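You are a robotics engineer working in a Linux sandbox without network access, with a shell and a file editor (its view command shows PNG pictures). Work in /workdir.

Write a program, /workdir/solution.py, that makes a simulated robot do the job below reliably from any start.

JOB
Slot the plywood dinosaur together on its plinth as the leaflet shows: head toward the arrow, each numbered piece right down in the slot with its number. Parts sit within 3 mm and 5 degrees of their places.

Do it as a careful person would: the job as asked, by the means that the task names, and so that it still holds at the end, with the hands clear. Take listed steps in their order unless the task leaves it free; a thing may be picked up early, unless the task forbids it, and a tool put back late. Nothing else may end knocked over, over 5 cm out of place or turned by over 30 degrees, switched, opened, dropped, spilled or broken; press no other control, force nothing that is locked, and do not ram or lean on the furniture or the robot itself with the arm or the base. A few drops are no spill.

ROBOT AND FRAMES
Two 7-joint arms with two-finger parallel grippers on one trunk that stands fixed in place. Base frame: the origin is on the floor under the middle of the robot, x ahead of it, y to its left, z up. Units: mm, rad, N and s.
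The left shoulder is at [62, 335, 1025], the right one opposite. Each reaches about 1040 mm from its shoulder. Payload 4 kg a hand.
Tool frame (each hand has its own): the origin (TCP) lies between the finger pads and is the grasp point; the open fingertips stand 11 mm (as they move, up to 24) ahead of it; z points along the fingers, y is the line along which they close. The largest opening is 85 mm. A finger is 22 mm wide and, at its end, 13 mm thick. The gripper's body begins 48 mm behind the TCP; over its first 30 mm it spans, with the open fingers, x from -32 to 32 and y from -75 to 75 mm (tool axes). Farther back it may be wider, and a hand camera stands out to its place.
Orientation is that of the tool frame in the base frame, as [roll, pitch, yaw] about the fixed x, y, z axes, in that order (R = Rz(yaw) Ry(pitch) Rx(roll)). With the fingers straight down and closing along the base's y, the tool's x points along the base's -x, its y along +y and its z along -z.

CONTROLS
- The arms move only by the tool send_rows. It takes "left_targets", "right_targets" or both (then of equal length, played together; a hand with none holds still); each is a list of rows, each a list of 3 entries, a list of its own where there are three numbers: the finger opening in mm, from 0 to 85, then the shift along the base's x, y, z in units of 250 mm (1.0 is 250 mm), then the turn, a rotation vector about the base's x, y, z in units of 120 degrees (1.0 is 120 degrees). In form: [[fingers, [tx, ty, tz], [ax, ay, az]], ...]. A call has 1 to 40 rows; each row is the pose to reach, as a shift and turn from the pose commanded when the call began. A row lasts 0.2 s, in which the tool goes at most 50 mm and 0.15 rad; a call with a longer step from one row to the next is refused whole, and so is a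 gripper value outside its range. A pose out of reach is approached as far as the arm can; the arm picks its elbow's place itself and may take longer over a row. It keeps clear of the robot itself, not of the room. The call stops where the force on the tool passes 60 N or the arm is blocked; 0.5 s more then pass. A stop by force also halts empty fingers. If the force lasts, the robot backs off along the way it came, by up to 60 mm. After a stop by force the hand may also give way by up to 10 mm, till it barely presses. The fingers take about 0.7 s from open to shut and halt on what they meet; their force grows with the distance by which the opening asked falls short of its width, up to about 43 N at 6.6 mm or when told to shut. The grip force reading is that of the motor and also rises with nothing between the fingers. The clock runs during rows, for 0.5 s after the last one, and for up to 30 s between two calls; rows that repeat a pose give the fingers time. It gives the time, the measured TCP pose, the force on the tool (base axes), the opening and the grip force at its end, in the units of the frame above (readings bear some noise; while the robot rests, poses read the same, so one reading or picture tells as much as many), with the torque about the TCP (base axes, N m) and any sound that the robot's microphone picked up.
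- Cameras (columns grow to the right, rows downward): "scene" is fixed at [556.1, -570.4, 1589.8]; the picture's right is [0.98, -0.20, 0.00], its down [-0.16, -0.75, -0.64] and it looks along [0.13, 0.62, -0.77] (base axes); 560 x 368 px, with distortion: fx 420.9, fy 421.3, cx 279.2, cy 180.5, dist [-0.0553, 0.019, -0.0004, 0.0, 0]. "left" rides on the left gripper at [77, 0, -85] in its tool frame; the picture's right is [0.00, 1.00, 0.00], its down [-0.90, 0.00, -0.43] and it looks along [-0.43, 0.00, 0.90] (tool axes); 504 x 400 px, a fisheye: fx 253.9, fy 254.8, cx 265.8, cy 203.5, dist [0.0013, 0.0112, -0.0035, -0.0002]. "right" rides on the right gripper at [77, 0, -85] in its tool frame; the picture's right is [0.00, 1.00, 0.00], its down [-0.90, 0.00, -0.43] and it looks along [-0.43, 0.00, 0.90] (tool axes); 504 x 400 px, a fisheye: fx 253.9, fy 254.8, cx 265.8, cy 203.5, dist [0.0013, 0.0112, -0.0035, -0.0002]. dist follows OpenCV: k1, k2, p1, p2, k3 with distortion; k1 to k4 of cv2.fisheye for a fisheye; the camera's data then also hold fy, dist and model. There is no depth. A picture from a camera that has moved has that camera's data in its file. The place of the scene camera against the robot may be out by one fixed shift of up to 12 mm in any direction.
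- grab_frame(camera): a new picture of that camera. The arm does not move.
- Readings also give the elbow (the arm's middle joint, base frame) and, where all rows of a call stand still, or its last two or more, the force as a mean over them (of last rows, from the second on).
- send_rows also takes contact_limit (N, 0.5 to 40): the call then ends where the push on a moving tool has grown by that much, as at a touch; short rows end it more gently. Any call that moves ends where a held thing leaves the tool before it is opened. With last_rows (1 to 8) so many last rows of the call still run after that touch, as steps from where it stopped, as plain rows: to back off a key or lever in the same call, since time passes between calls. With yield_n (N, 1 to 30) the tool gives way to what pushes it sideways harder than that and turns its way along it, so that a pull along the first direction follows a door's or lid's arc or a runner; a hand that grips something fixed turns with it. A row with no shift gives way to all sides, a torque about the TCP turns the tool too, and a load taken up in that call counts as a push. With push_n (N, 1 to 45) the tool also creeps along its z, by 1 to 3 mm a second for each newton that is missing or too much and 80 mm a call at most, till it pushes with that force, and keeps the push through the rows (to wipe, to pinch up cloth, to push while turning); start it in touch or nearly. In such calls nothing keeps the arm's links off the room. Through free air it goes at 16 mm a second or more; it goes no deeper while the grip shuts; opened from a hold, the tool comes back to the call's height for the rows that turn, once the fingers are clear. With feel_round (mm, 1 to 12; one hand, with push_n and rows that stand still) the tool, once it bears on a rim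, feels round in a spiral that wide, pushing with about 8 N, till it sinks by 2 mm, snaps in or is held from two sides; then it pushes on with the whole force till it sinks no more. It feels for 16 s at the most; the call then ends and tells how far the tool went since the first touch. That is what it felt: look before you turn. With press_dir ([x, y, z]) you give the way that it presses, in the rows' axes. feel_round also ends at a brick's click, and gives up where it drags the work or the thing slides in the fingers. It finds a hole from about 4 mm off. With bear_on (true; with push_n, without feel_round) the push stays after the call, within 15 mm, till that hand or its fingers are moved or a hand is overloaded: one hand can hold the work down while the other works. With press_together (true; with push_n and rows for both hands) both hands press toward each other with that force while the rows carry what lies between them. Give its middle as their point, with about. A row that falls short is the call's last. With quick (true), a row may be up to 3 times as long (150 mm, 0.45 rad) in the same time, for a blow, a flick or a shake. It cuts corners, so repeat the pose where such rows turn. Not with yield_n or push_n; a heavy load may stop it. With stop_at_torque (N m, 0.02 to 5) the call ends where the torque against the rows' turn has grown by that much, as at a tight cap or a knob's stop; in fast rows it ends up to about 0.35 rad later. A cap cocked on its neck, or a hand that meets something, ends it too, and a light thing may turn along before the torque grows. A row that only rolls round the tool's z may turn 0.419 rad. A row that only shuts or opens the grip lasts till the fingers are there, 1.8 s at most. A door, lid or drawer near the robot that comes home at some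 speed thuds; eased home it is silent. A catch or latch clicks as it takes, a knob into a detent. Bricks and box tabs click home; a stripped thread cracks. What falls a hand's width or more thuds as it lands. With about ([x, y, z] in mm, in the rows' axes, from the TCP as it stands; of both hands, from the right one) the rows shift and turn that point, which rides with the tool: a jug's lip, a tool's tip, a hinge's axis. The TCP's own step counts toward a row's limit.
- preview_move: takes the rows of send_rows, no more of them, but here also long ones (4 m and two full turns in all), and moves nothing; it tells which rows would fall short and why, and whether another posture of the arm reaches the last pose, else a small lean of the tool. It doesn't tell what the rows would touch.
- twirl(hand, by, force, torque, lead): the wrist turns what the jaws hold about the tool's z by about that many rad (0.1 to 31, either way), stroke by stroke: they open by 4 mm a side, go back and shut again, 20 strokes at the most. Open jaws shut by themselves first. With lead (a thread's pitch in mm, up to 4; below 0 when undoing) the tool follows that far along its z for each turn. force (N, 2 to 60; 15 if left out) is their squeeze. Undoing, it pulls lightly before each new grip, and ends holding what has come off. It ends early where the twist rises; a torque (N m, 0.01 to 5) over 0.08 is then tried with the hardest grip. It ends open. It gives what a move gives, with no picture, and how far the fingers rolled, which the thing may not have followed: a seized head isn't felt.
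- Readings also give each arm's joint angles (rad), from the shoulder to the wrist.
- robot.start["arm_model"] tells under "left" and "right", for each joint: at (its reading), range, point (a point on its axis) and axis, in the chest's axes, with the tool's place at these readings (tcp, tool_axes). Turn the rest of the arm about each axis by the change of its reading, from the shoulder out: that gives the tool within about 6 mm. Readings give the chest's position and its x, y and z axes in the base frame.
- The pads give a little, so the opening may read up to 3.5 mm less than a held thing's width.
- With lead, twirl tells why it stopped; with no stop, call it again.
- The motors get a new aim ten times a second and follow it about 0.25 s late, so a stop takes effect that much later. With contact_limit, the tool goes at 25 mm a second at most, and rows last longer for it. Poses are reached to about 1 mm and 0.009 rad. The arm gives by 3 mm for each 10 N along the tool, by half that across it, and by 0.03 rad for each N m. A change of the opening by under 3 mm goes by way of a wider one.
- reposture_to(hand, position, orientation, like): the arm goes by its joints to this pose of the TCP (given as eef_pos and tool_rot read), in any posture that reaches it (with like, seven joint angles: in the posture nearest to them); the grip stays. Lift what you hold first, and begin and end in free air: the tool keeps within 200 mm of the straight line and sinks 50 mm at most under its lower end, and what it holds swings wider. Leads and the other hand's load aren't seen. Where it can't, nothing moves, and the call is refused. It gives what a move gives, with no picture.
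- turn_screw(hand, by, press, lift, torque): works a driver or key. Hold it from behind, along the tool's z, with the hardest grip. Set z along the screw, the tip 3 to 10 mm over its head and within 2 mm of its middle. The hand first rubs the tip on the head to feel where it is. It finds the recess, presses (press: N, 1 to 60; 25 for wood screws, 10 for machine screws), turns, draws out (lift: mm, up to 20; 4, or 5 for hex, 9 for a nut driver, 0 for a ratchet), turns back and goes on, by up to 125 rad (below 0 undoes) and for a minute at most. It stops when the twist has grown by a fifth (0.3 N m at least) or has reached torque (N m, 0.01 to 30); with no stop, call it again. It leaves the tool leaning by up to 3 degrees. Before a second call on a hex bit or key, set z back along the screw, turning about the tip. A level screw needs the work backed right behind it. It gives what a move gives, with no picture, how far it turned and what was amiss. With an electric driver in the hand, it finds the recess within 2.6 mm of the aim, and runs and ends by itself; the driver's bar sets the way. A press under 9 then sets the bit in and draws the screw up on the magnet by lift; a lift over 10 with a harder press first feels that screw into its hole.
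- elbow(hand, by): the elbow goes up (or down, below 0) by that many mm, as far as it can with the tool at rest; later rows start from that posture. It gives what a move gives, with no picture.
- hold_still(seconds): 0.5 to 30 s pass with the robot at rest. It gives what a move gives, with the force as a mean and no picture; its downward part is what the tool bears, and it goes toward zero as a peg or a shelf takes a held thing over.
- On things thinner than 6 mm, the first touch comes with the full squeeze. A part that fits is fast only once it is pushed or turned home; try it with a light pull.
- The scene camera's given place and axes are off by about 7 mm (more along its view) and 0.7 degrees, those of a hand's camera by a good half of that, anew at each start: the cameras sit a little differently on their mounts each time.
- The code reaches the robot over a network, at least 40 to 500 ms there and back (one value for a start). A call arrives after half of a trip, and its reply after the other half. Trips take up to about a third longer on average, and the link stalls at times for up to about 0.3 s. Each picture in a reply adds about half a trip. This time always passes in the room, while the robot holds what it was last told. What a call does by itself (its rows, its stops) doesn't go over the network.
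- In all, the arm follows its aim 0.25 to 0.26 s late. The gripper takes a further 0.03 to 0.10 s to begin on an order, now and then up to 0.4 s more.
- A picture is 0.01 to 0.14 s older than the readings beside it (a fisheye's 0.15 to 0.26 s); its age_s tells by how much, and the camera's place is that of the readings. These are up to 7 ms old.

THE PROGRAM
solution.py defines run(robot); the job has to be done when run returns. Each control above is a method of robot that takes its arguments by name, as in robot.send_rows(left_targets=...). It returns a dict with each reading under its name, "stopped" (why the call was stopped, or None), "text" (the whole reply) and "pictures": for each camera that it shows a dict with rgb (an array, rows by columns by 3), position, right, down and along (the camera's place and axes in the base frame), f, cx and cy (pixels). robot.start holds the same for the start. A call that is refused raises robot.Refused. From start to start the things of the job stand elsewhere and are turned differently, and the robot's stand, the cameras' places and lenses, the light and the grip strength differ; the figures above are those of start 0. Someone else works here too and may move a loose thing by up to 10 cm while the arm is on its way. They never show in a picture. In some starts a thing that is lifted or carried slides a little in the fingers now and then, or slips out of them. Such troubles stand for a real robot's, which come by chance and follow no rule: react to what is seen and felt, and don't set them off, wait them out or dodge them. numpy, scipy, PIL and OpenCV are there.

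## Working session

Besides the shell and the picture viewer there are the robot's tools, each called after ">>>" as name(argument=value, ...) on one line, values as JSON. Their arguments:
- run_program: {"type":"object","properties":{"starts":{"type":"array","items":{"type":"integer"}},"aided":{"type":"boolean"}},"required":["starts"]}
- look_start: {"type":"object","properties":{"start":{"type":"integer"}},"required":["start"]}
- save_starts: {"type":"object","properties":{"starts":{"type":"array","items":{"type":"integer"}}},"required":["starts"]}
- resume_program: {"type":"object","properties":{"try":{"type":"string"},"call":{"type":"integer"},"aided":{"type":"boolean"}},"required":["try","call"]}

Start 0 reads:
time_s: 0.0
left_eef_pos: [518.4, 353.0, 987.3]
left_tool_rot: [3.142, 0.0, -3.142]
left_ft_force: [-0.3, 0.1, -1.2]
left_wrist_torque: [-0.02, 0.03, 0.0]
left_grip_width: 85.2
left_finger_force: 0.0
left_joint angles: [0.424, 0.461, 0.723, 1.559, -0.316, 1.243, -2.793]
left_elbow: [237.8, 258.9, 1399.0]
right_eef_pos: [444.9, -116.1, 1071.8]
right_tool_rot: [3.142, 0.0, 3.142]
right_ft_force: [-1.4, -0.1, -0.3]
right_wrist_torque: [0.02, 0.01, -0.03]
right_grip_width: 85.0
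right_finger_force: 0.0
right_joint angles: [0.192, 0.349, -0.459, 1.386, 0.154, 1.44, 2.494]
right_elbow: [202.2, -306.6, 1419.9]
chest position: [-0.1, -0.0, 1024.9]
chest axes: [[1.0, -0.0004, 0.0], [0.0004, 1.0, 0.0], [0.0, 0.0, 1.0]]
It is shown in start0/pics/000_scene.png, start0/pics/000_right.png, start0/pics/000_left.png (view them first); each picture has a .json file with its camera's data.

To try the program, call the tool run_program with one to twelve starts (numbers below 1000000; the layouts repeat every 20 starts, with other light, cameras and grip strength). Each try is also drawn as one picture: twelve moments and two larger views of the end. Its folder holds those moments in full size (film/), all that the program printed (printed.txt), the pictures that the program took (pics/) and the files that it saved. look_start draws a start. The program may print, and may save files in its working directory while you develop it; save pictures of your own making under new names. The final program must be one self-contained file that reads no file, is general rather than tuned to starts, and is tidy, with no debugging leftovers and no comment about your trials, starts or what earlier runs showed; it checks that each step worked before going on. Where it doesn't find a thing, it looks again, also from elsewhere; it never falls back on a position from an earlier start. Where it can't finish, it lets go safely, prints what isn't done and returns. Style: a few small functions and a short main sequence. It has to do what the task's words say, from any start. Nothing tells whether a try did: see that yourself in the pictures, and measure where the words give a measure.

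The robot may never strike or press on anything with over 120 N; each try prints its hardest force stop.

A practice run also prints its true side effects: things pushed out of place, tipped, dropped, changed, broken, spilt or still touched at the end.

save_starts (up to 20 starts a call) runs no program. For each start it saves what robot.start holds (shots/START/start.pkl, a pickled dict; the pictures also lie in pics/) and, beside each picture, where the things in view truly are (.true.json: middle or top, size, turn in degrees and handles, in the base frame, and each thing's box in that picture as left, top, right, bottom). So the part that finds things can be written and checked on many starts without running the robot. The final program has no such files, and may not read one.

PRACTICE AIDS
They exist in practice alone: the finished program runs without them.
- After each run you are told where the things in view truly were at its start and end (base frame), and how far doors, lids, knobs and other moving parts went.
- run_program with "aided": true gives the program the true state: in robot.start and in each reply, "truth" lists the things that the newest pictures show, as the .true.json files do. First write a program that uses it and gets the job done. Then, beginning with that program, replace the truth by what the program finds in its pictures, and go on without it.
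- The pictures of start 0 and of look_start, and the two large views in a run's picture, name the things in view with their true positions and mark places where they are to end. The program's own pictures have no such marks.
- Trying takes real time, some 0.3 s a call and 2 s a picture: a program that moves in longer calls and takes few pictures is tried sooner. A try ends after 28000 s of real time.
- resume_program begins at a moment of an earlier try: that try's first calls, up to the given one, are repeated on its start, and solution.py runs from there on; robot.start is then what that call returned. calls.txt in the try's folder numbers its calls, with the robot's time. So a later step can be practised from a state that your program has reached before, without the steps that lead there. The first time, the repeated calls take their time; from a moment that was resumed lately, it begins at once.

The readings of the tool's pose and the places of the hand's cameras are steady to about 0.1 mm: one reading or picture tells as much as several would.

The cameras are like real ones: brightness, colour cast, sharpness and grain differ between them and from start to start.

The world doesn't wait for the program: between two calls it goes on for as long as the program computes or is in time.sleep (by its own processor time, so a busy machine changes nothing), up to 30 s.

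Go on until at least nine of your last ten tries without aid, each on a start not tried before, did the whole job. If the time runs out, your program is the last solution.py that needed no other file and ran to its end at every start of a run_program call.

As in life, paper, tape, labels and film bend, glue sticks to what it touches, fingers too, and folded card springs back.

```bash
cd /workdir; ls -laR . | head -50; for f in start0/pics/*.json; do echo $f; cat $f; echo; done; nproc; free -g; python3 -c "import cv2, scipy, numpy; print(cv2.__version__, scipy.__version__, numpy.__version__)"; python3 --version; pip list 2>/dev/null
```

```text
.:
total 16
drwxr-xr-x  4 agent agent 4096 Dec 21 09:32 .
drwxr-xr-x 22 root  root  4096 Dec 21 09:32 ..
drwxr-xr-x  2 agent agent 4096 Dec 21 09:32 pics
drwxr-xr-x  3 agent agent 4096 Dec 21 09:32 start0

./pics:
total 8
drwxr-xr-x 2 agent agent 4096 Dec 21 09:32 .
drwxr-xr-x 4 agent agent 4096 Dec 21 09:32 ..

./start0:
total 12
drwxr-xr-x 3 agent agent 4096 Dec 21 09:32 .
drwxr-xr-x 4 agent agent 4096 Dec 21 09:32 ..
drwxr-xr-x 2 agent agent 4096 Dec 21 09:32 pics

./start0/pics:
total 920
drwxr-xr-x 2 agent agent   4096 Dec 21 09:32 .
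drwxr-xr-x 3 agent agent   4096 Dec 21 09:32 ..
-rw-r--r-- 1 agent agent    270 Jan  1  1970 000_left.json
-rw-r--r-- 1 agent agent 284480 Jan  1  1970 000_left.png
-rw-r--r-- 1 agent agent    273 Jan  1  1970 000_right.json
-rw-r--r-- 1 agent agent 290438 Jan  1  1970 000_right.png
-rw-r--r-- 1 agent agent    272 Jan  1  1970 000_scene.json
-rw-r--r-- 1 agent agent 341145 Jan  1  1970 000_scene.png
start0/pics/000_left.json
{"position": [441.7, 353.0, 1072.3], "right": [0.0002, 1.0, -0.001], "down": [0.9031, 0.0003, 0.4294], "along": [0.4294, -0.0009, -0.9031], "f": 253.9, "cx": 265.8, "cy": 203.5, "fy": 254.8, "dist": [0.0013, 0.0112, -0.0035, -0.0002], "model": "fisheye", "age_s": 0.228}
start0/pics/000_right.json
{"position": [368.1, -115.2, 1156.4], "right": [-0.0002, 1.0, -0.0005], "down": [0.9029, 0.0004, 0.4298], "along": [0.4298, -0.0003, -0.9029], "f": 253.9, "cx": 265.8, "cy": 203.5, "fy": 254.8, "dist": [0.0013, 0.0112, -0.0035, -0.0002], "model": "fisheye", "age_s": 0.174}
start0/pics/000_scene.json
{"position": [556.1, -570.4, 1589.8], "right": [0.9795, -0.2014, 0.0], "down": [-0.1552, -0.7545, -0.6377], "along": [0.1284, 0.6246, -0.7703], "f": 420.9, "cx": 279.2, "cy": 180.5, "fy": 421.3, "dist": [-0.0553, 0.019, -0.0004, 0.0, 0], "model": "radial", "age_s": 0.088}
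2
               total        used        free      shared  buff/cache   available
Mem:               3           0           3           0           0           3
Swap:              0           0           0
4.12.0 1.16.1 2.3.5
Python 3.13.15
```

View /workdir/start0/pics/000_scene.png

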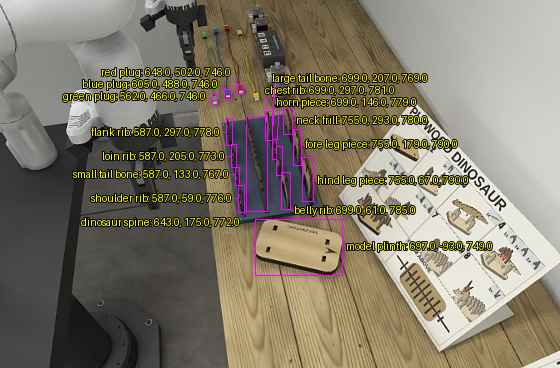

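View /workdir/start0/pics/000_right.png

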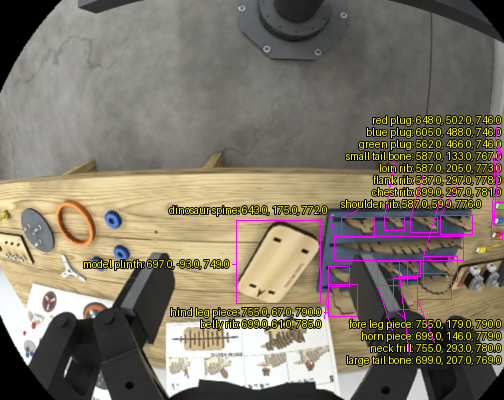

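View /workdir/start0/pics/000_left.png

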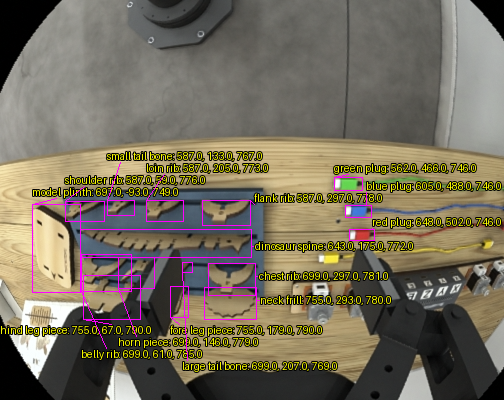

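>>> save_starts(starts=[0,1,2,3,4,5,6,7,8,9,10,11,12,13,14,15,16,17,18,19])

```text
shots/0: start.pkl, pics/000_scene.true.json, pics/000_right.true.json, pics/000_left.true.json
shots/1: start.pkl, pics/000_scene.true.json, pics/000_right.true.json, pics/000_left.true.json
shots/2: start.pkl, pics/000_scene.true.json, pics/000_right.true.json, pics/000_left.true.json
shots/3: start.pkl, pics/000_scene.true.json, pics/000_right.true.json, pics/000_left.true.json
shots/4: start.pkl, pics/000_scene.true.json, pics/000_right.true.json, pics/000_left.true.json
shots/5: start.pkl, pics/000_scene.true.json, pics/000_right.true.json, pics/000_left.true.json
shots/6: start.pkl, pics/000_scene.true.json, pics/000_right.true.json, pics/000_left.true.json
shots/7: start.pkl, pics/000_scene.true.json, pics/000_right.true.json, pics/000_left.true.json
shots/8: start.pkl, pics/000_scene.true.json, pics/000_right.true.json, pics/000_left.true.json
shots/9: start.pkl, pics/000_scene.true.json, pics/000_right.true.json, pics/000_left.true.json
shots/10: start.pkl, pics/000_scene.true.json, pics/000_right.true.json, pics/000_left.true.json
shots/11: start.pkl, pics/000_scene.true.json, pics/000_right.true.json, pics/000_left.true.json
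shots/12: start.pkl, pics/000_scene.true.json, pics/000_right.true.json, pics/000_left.true.json
shots/13: start.pkl, pics/000_scene.true.json, pics/000_right.true.json, pics/000_left.true.json
shots/14: start.pkl, pics/000_scene.true.json, pics/000_right.true.json, pics/000_left.true.json
shots/15: start.pkl, pics/000_scene.true.json, pics/000_right.true.json, pics/000_left.true.json
shots/16: start.pkl, pics/000_scene.true.json, pics/000_right.true.json, pics/000_left.true.json
shots/17: start.pkl, pics/000_scene.true.json, pics/000_right.true.json, pics/000_left.true.json
shots/18: start.pkl, pics/000_scene.true.json, pics/000_right.true.json, pics/000_left.true.json
shots/19: start.pkl, pics/000_scene.true.json, pics/000_right.true.json, pics/000_left.true.json
```

```bash
cd /workdir; ls shots/0 shots/0/pics; cat shots/0/pics/000_scene.true.json; echo; cat shots/0/pics/000_left.true.json; echo; python3 -c "
import pickle
s=pickle.load(open('shots/0/start.pkl','rb'))
for k,v in s.items():
    if k=='pictures':
        for c,p in v.items(): print(c,{a:(b if a!='rgb' else b.shape) for a,b in p.items()})
    else: print(k,repr(v))
"
```

```text
shots/0:
pics
start.pkl

shots/0/pics:
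000_left.json
000_left.png
000_left.true.json
000_right.json
000_right.png
000_right.true.json
000_scene.json
000_scene.png
000_scene.true.json
{"time_s": 0.0, "things": [{"name": "model plinth", "centre": [697.0, -93.0, 749.0], "size": [190.0, 104.0, 18.0], "yaw": 154.0, "tilt": 0, "foot_top_z": [740.0, 758.0], "box": [255, 219, 342, 275]}, {"name": "fore leg piece", "centre": [755.0, 179.0, 790.0], "size": [66.0, 6.0, 87.0], "yaw": -90.0, "tilt": 0, "foot_top_z": [746.0, 833.0], "box": [293, 129, 301, 165]}, {"name": "hind leg piece", "centre": [755.0, 67.0, 790.0], "size": [82.0, 6.0, 87.0], "yaw": -90.0, "tilt": 0, "foot_top_z": [746.0, 833.0], "box": [302, 157, 313, 201]}, {"name": "dinosaur spine", "centre": [643.0, 175.0, 772.0], "size": [312.0, 6.0, 52.0], "yaw": -90.0, "tilt": 0, "foot_top_z": [746.0, 798.0], "box": [246, 116, 267, 211]}, {"name": "horn piece", "centre": [699.0, 146.0, 779.0], "size": [46.0, 6.0, 66.0], "yaw": -90.0, "tilt": 0, "foot_top_z": [746.0, 812.0], "box": [276, 146, 282, 175]}, {"name": "neck frill", "centre": [755.0, 293.0, 780.0], "size": [86.0, 6.0, 68.0], "yaw": -90.0, "tilt": 0, "foot_top_z": [746.0, 814.0], "box": [283, 108, 292, 134]}, {"name": "shoulder rib", "centre": [587.0, 59.0, 776.0], "size": [60.0, 6.0, 60.0], "yaw": -90.0, "tilt": 0, "foot_top_z": [746.0, 806.0], "box": [238, 185, 244, 212]}, {"name": "chest rib", "centre": [699.0, 297.0, 781.0], "size": [76.0, 6.0, 70.0], "yaw": -90.0, "tilt": 0, "foot_top_z": [746.0, 816.0], "box": [265, 111, 272, 140]}, {"name": "belly rib", "centre": [699.0, 61.0, 785.0], "size": [90.0, 6.0, 77.0], "yaw": -90.0, "tilt": 0, "foot_top_z": [746.0, 823.0], "box": [281, 172, 290, 209]}, {"name": "flank rib", "centre": [587.0, 297.0, 778.0], "size": [68.0, 6.0, 65.0], "yaw": -90.0, "tilt":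 0, "foot_top_z": [746.0, 811.0], "box": [226, 118, 232, 145]}, {"name": "loin rib", "centre": [587.0, 205.0, 773.0], "size": [52.0, 6.0, 55.0], "yaw": -90.0, "tilt": 0, "foot_top_z": [746.0, 801.0], "box": [231, 144, 236, 167]}, {"name": "large tail bone", "centre": [699.0, 207.0, 769.0], "size": [40.0, 6.0, 46.0], "yaw": -90.0, "tilt": 0, "foot_top_z": [746.0, 792.0], "box": [272, 139, 276, 159]}, {"name": "small tail bone", "centre": [587.0, 133.0, 767.0], "size": [30.0, 6.0, 42.0], "yaw": -90.0, "tilt": 0, "foot_top_z": [746.0, 788.0], "box": [235, 167, 239, 185]}, {"name": "green plug", "centre": [562.0, 466.0, 746.0], "size": [16.0, 12.0, 32.0], "yaw": 180.0, "tilt": 90, "foot_top_z": [740.0, 752.0], "box": [212, 94, 217, 104]}, {"name": "blue plug", "centre": [605.0, 488.0, 746.0], "size": [16.0, 12.0, 32.0], "yaw": 180.0, "tilt": 90, "foot_top_z": [740.0, 752.0], "box": [224, 89, 231, 99]}, {"name": "red plug", "centre": [648.0, 502.0, 746.0], "size": [16.0, 12.0, 32.0], "yaw": 180.0, "tilt": 90, "foot_top_z": [740.0, 752.0], "box": [237, 84, 243, 94]}]}
{"time_s": 0.0, "things": [{"name": "model plinth", "centre": [697.0, -93.0, 749.0], "size": [190.0, 104.0, 18.0], "yaw": 154.0, "tilt": 0, "foot_top_z": [740.0, 758.0], "box": [32, 204, 80, 292]}, {"name": "fore leg piece", "centre": [755.0, 179.0, 790.0], "size": [66.0, 6.0, 87.0], "yaw": -90.0, "tilt": 0, "foot_top_z": [746.0, 833.0], "box": [170, 286, 188, 317]}, {"name": "hind leg piece", "centre": [755.0, 67.0, 790.0], "size": [82.0, 6.0, 87.0], "yaw": -90.0, "tilt": 0, "foot_top_z": [746.0, 833.0], "box": [83, 275, 140, 319]}, {"name": "dinosaur spine", "centre": [643.0, 175.0, 772.0], "size": [312.0, 6.0, 52.0], "yaw": -90.0, "tilt": 0, "foot_top_z": [746.0, 798.0], "box": [80, 229, 251, 257]}, {"name": "horn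 piece", "centre": [699.0, 146.0, 779.0], "size": [46.0, 6.0, 66.0], "yaw": -90.0, "tilt": 0, "foot_top_z": [746.0, 812.0], "box": [118, 257, 154, 288]}, {"name": "neck frill", "centre": [755.0, 293.0, 780.0], "size": [86.0, 6.0, 68.0], "yaw": -90.0, "tilt": 0, "foot_top_z": [746.0, 814.0], "box": [204, 287, 256, 319]}, {"name": "shoulder rib", "centre": [587.0, 59.0, 776.0], "size": [60.0, 6.0, 60.0], "yaw": -90.0, "tilt": 0, "foot_top_z": [746.0, 806.0], "box": [65, 201, 104, 221]}, {"name": "chest rib", "centre": [699.0, 297.0, 781.0], "size": [76.0, 6.0, 70.0], "yaw": -90.0, "tilt": 0, "foot_top_z": [746.0, 816.0], "box": [208, 263, 255, 295]}, {"name": "belly rib", "centre": [699.0, 61.0, 785.0], "size": [90.0, 6.0, 77.0], "yaw": -90.0, "tilt": 0, "foot_top_z": [746.0, 823.0], "box": [81, 254, 131, 291]}, {"name": "flank rib", "centre": [587.0, 297.0, 778.0], "size": [68.0, 6.0, 65.0], "yaw": -90.0, "tilt": 0, "foot_top_z": [746.0, 811.0], "box": [202, 200, 250, 225]}, {"name": "loin rib", "centre": [587.0, 205.0, 773.0], "size": [52.0, 6.0, 55.0], "yaw": -90.0, "tilt": 0, "foot_top_z": [746.0, 801.0], "box": [146, 200, 183, 221]}, {"name": "large tail bone", "centre": [699.0, 207.0, 769.0], "size": [40.0, 6.0, 46.0], "yaw": -90.0, "tilt": 0, "foot_top_z": [746.0, 792.0], "box": [182, 262, 192, 272]}, {"name": "small tail bone", "centre": [587.0, 133.0, 767.0], "size": [30.0, 6.0, 42.0], "yaw": -90.0, "tilt": 0, "foot_top_z": [746.0, 788.0], "box": [107, 200, 134, 215]}, {"name": "green plug", "centre": [562.0, 466.0, 746.0], "size": [16.0, 12.0, 32.0], "yaw": 180.0, "tilt": 90, "foot_top_z": [740.0, 752.0], "box": [334, 177, 362, 190]}, {"name": "blue plug", "centre": [605.0, 488.0, 746.0], "size": [16.0, 12.0, 32.0], "yaw": 180.0, "tilt": 90, "foot_top_z": [740.0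, 752.0], "box": [345, 205, 371, 217]}, {"name": "red plug", "centre": [648.0, 502.0, 746.0], "size": [16.0, 12.0, 32.0], "yaw": 180.0, "tilt": 90, "foot_top_z": [740.0, 752.0], "box": [349, 229, 374, 240]}]}
stopped None
text 'time_s: 0.0\nleft_eef_pos: [518.4, 353.0, 987.3]\nleft_tool_rot: [3.142, 0.0, -3.142]\nleft_ft_force: [-0.3, 0.1, -1.2]\nleft_wrist_torque: [-0.02, 0.03, 0.0]\nleft_grip_width: 85.2\nleft_finger_force: 0.0\nleft_joint angles: [0.424, 0.461, 0.723, 1.559, -0.316, 1.243, -2.793]\nleft_elbow: [237.8, 258.9, 1399.0]\nright_eef_pos: [444.9, -116.1, 1071.8]\nright_tool_rot: [3.142, 0.0, 3.142]\nright_ft_force: [-1.4, -0.1, -0.3]\nright_wrist_torque: [0.02, 0.01, -0.03]\nright_grip_width: 85.0\nright_finger_force: 0.0\nright_joint angles: [0.192, 0.349, -0.459, 1.386, 0.154, 1.44, 2.494]\nright_elbow: [202.2, -306.6, 1419.9]\nchest position: [-0.1, -0.0, 1024.9]\nchest axes: [[1.0, -0.0004, 0.0], [0.0004, 1.0, 0.0], [0.0, 0.0, 1.0]]'
time_s 0.0
left_eef_pos [518.4, 353.0, 987.3]
left_tool_rot [3.142, 0.0, -3.142]
left_ft_force [-0.3, 0.1, -1.2]
left_wrist_torque [-0.02, 0.03, 0.0]
left_grip_width 85.2
left_finger_force 0.0
left_joint angles [0.424, 0.461, 0.723, 1.559, -0.316, 1.243, -2.793]
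left_elbow [237.8, 258.9, 1399.0]
right_eef_pos [444.9, -116.1, 1071.8]
right_tool_rot [3.142, 0.0, 3.142]
right_ft_force [-1.4, -0.1, -0.3]
right_wrist_torque [0.02, 0.01, -0.03]
right_grip_width 85.0
right_finger_force 0.0
right_joint angles [0.192, 0.349, -0.459, 1.386, 0.154, 1.44, 2.494]
right_elbow [202.2, -306.6, 1419.9]
chest position [-0.1, -0.0, 1024.9]
chest axes [[1.0, -0.0004, 0.0], [0.0004, 1.0, 0.0], [0.0, 0.0, 1.0]]
scene {'position': array([ 556.1, -570.4, 1589.8]), 'right': array([ 0.9795, -0.2014,  0.    ]), 'down': array([-0.1552, -0.7545, -0.6377]), 'along': array([ 0.1284,  0.6246, -0.7703]), 'f': 420.9, 'cx': 279.2, 'cy': 180.5, 'fy': 421.3, 'dist': array([-0.0553,  0.019 , -0.0004,  0.    ,  0.    ]), 'model': 'radial', 'age_s': 0.088, 'rgb': (368, 560, 3)}
right {'position': array([ 368.1, -115.2, 1156.4]), 'right': array([-2.e-04,  1.e+00, -5.e-04]), 'down': array([9.029e-01, 4.000e-04, 4.298e-01]), 'along': array([ 4.298e-01, -3.000e-04, -9.029e-01]), 'f': 253.9, 'cx': 265.8, 'cy': 203.5, 'fy': 254.8, 'dist': array([ 0.0013,  0.0112, -0.0035, -0.0002]), 'model': 'fisheye', 'age_s': 0.174, 'rgb': (400, 504, 3)}
left {'position': array([ 441.7,  353. , 1072.3]), 'right': array([ 2.e-04,  1.e+00, -1.e-03]), 'down': array([9.031e-01, 3.000e-04, 4.294e-01]), 'along': array([ 4.294e-01, -9.000e-04, -9.031e-01]), 'f': 253.9, 'cx': 265.8, 'cy': 203.5, 'fy': 254.8, 'dist': array([ 0.0013,  0.0112, -0.0035, -0.0002]), 'model': 'fisheye', 'age_s': 0.228, 'rgb': (400, 504, 3)}
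arm_model {'left': {'at': [0.42481, 0.46112, 0.72274, 1.55788, -0.31625, 1.24285, -2.79253], 'range': [[-3.05433, 3.05433], [-2.19911, 2.19911], [-3.05433, 3.05433], [0.03491, 2.53073], [-3.05433, 3.05433], [-2.04204, 2.04204], [-3.05433, 3.05433]], 'point': [[60.0, 330.0, -128.4], [62.2, 334.9, 0.0], [150.1, 302.1, 188.4], [236.9, 257.6, 374.9], [423.8, 319.1, 305.9], [518.1, 353.2, 271.8], [518.2, 353.0, 104.3]], 'axis': [[0.0, 0.0, -1.0], [0.4122, 0.9111, 0.0], [0.4054, -0.1834, 0.8956], [-0.2306, 0.9275, 0.2943], [0.8897, 0.3234, -0.3221], [-0.3417, 0.9398, -0.0001], [0.0, -0.0001, -1.0]], 'slides': [False, False, False, False, False, False, False], 'tcp': [518.2, 353.0, -37.7], 'tool_axes': [[-1.0, 0.0004, 0.0], [0.0004, 1.0, -0.0001], [0.0, -0.0001, -1.0]]}, 'right': {'at': [0.19181, 0.34959, -0.45902, 1.38649, 0.15359, 1.44042, 2.49477], 'range': [[-3.05433, 3.05433], [-2.19911, 2.19911], [-3.05433, 3.05433], [0.03491, 2.53073], [-3.05433, 3.05433], [-2.04204, 2.04204], [-3.05433, 3.05433]], 'point': [[60.0, -330.0, -128.4], [61.0, -335.3, 0.0], [133.0, -327.8, 197.6], [200.1, -309.0, 396.3], [361.3, -179.4, 370.2], [445.1, -116.0, 356.4], [445.0, -115.8, 189.0]], 'axis': [[0.0, 0.0, 1.0], [-0.1906, 0.9817, 0.0], [-0.3363, -0.0653, -0.9395], [-0.5794, 0.8008, 0.1518], [-0.7915, -0.5973, 0.1298], [-0.6024, 0.7982, 0.0001], [-0.0001, -0.0002, 1.0]], 'slides': [False, False, False, False, False, False, False], 'tcp': [445.0, -115.7, 46.9], 'tool_axes': [[-1.0, 0.0004, -0.0001], [0.0004, 1.0, 0.0003], [0.0001, 0.0002, -1.0]]}}
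```

```bash
cd /workdir; mkdir -p v; python3 -c "
from PIL import Image
for k in range(0,20,10):
    W=Image.new('RGB',(560*3,368*4))
    for i in range(10):
        W.paste(Image.open(f'shots/{k+i}/pics/000_scene.png'),((i%3)*560,(i//3)*368))
    W.save(f'v/scenes{k}.png')
im=Image.open('shots/0/pics/000_scene.png'); im.crop((200,80,560,368)).resize((1440,1152),Image.LANCZOS).save('v/s0.png')
"
```

```text
(no output)
```

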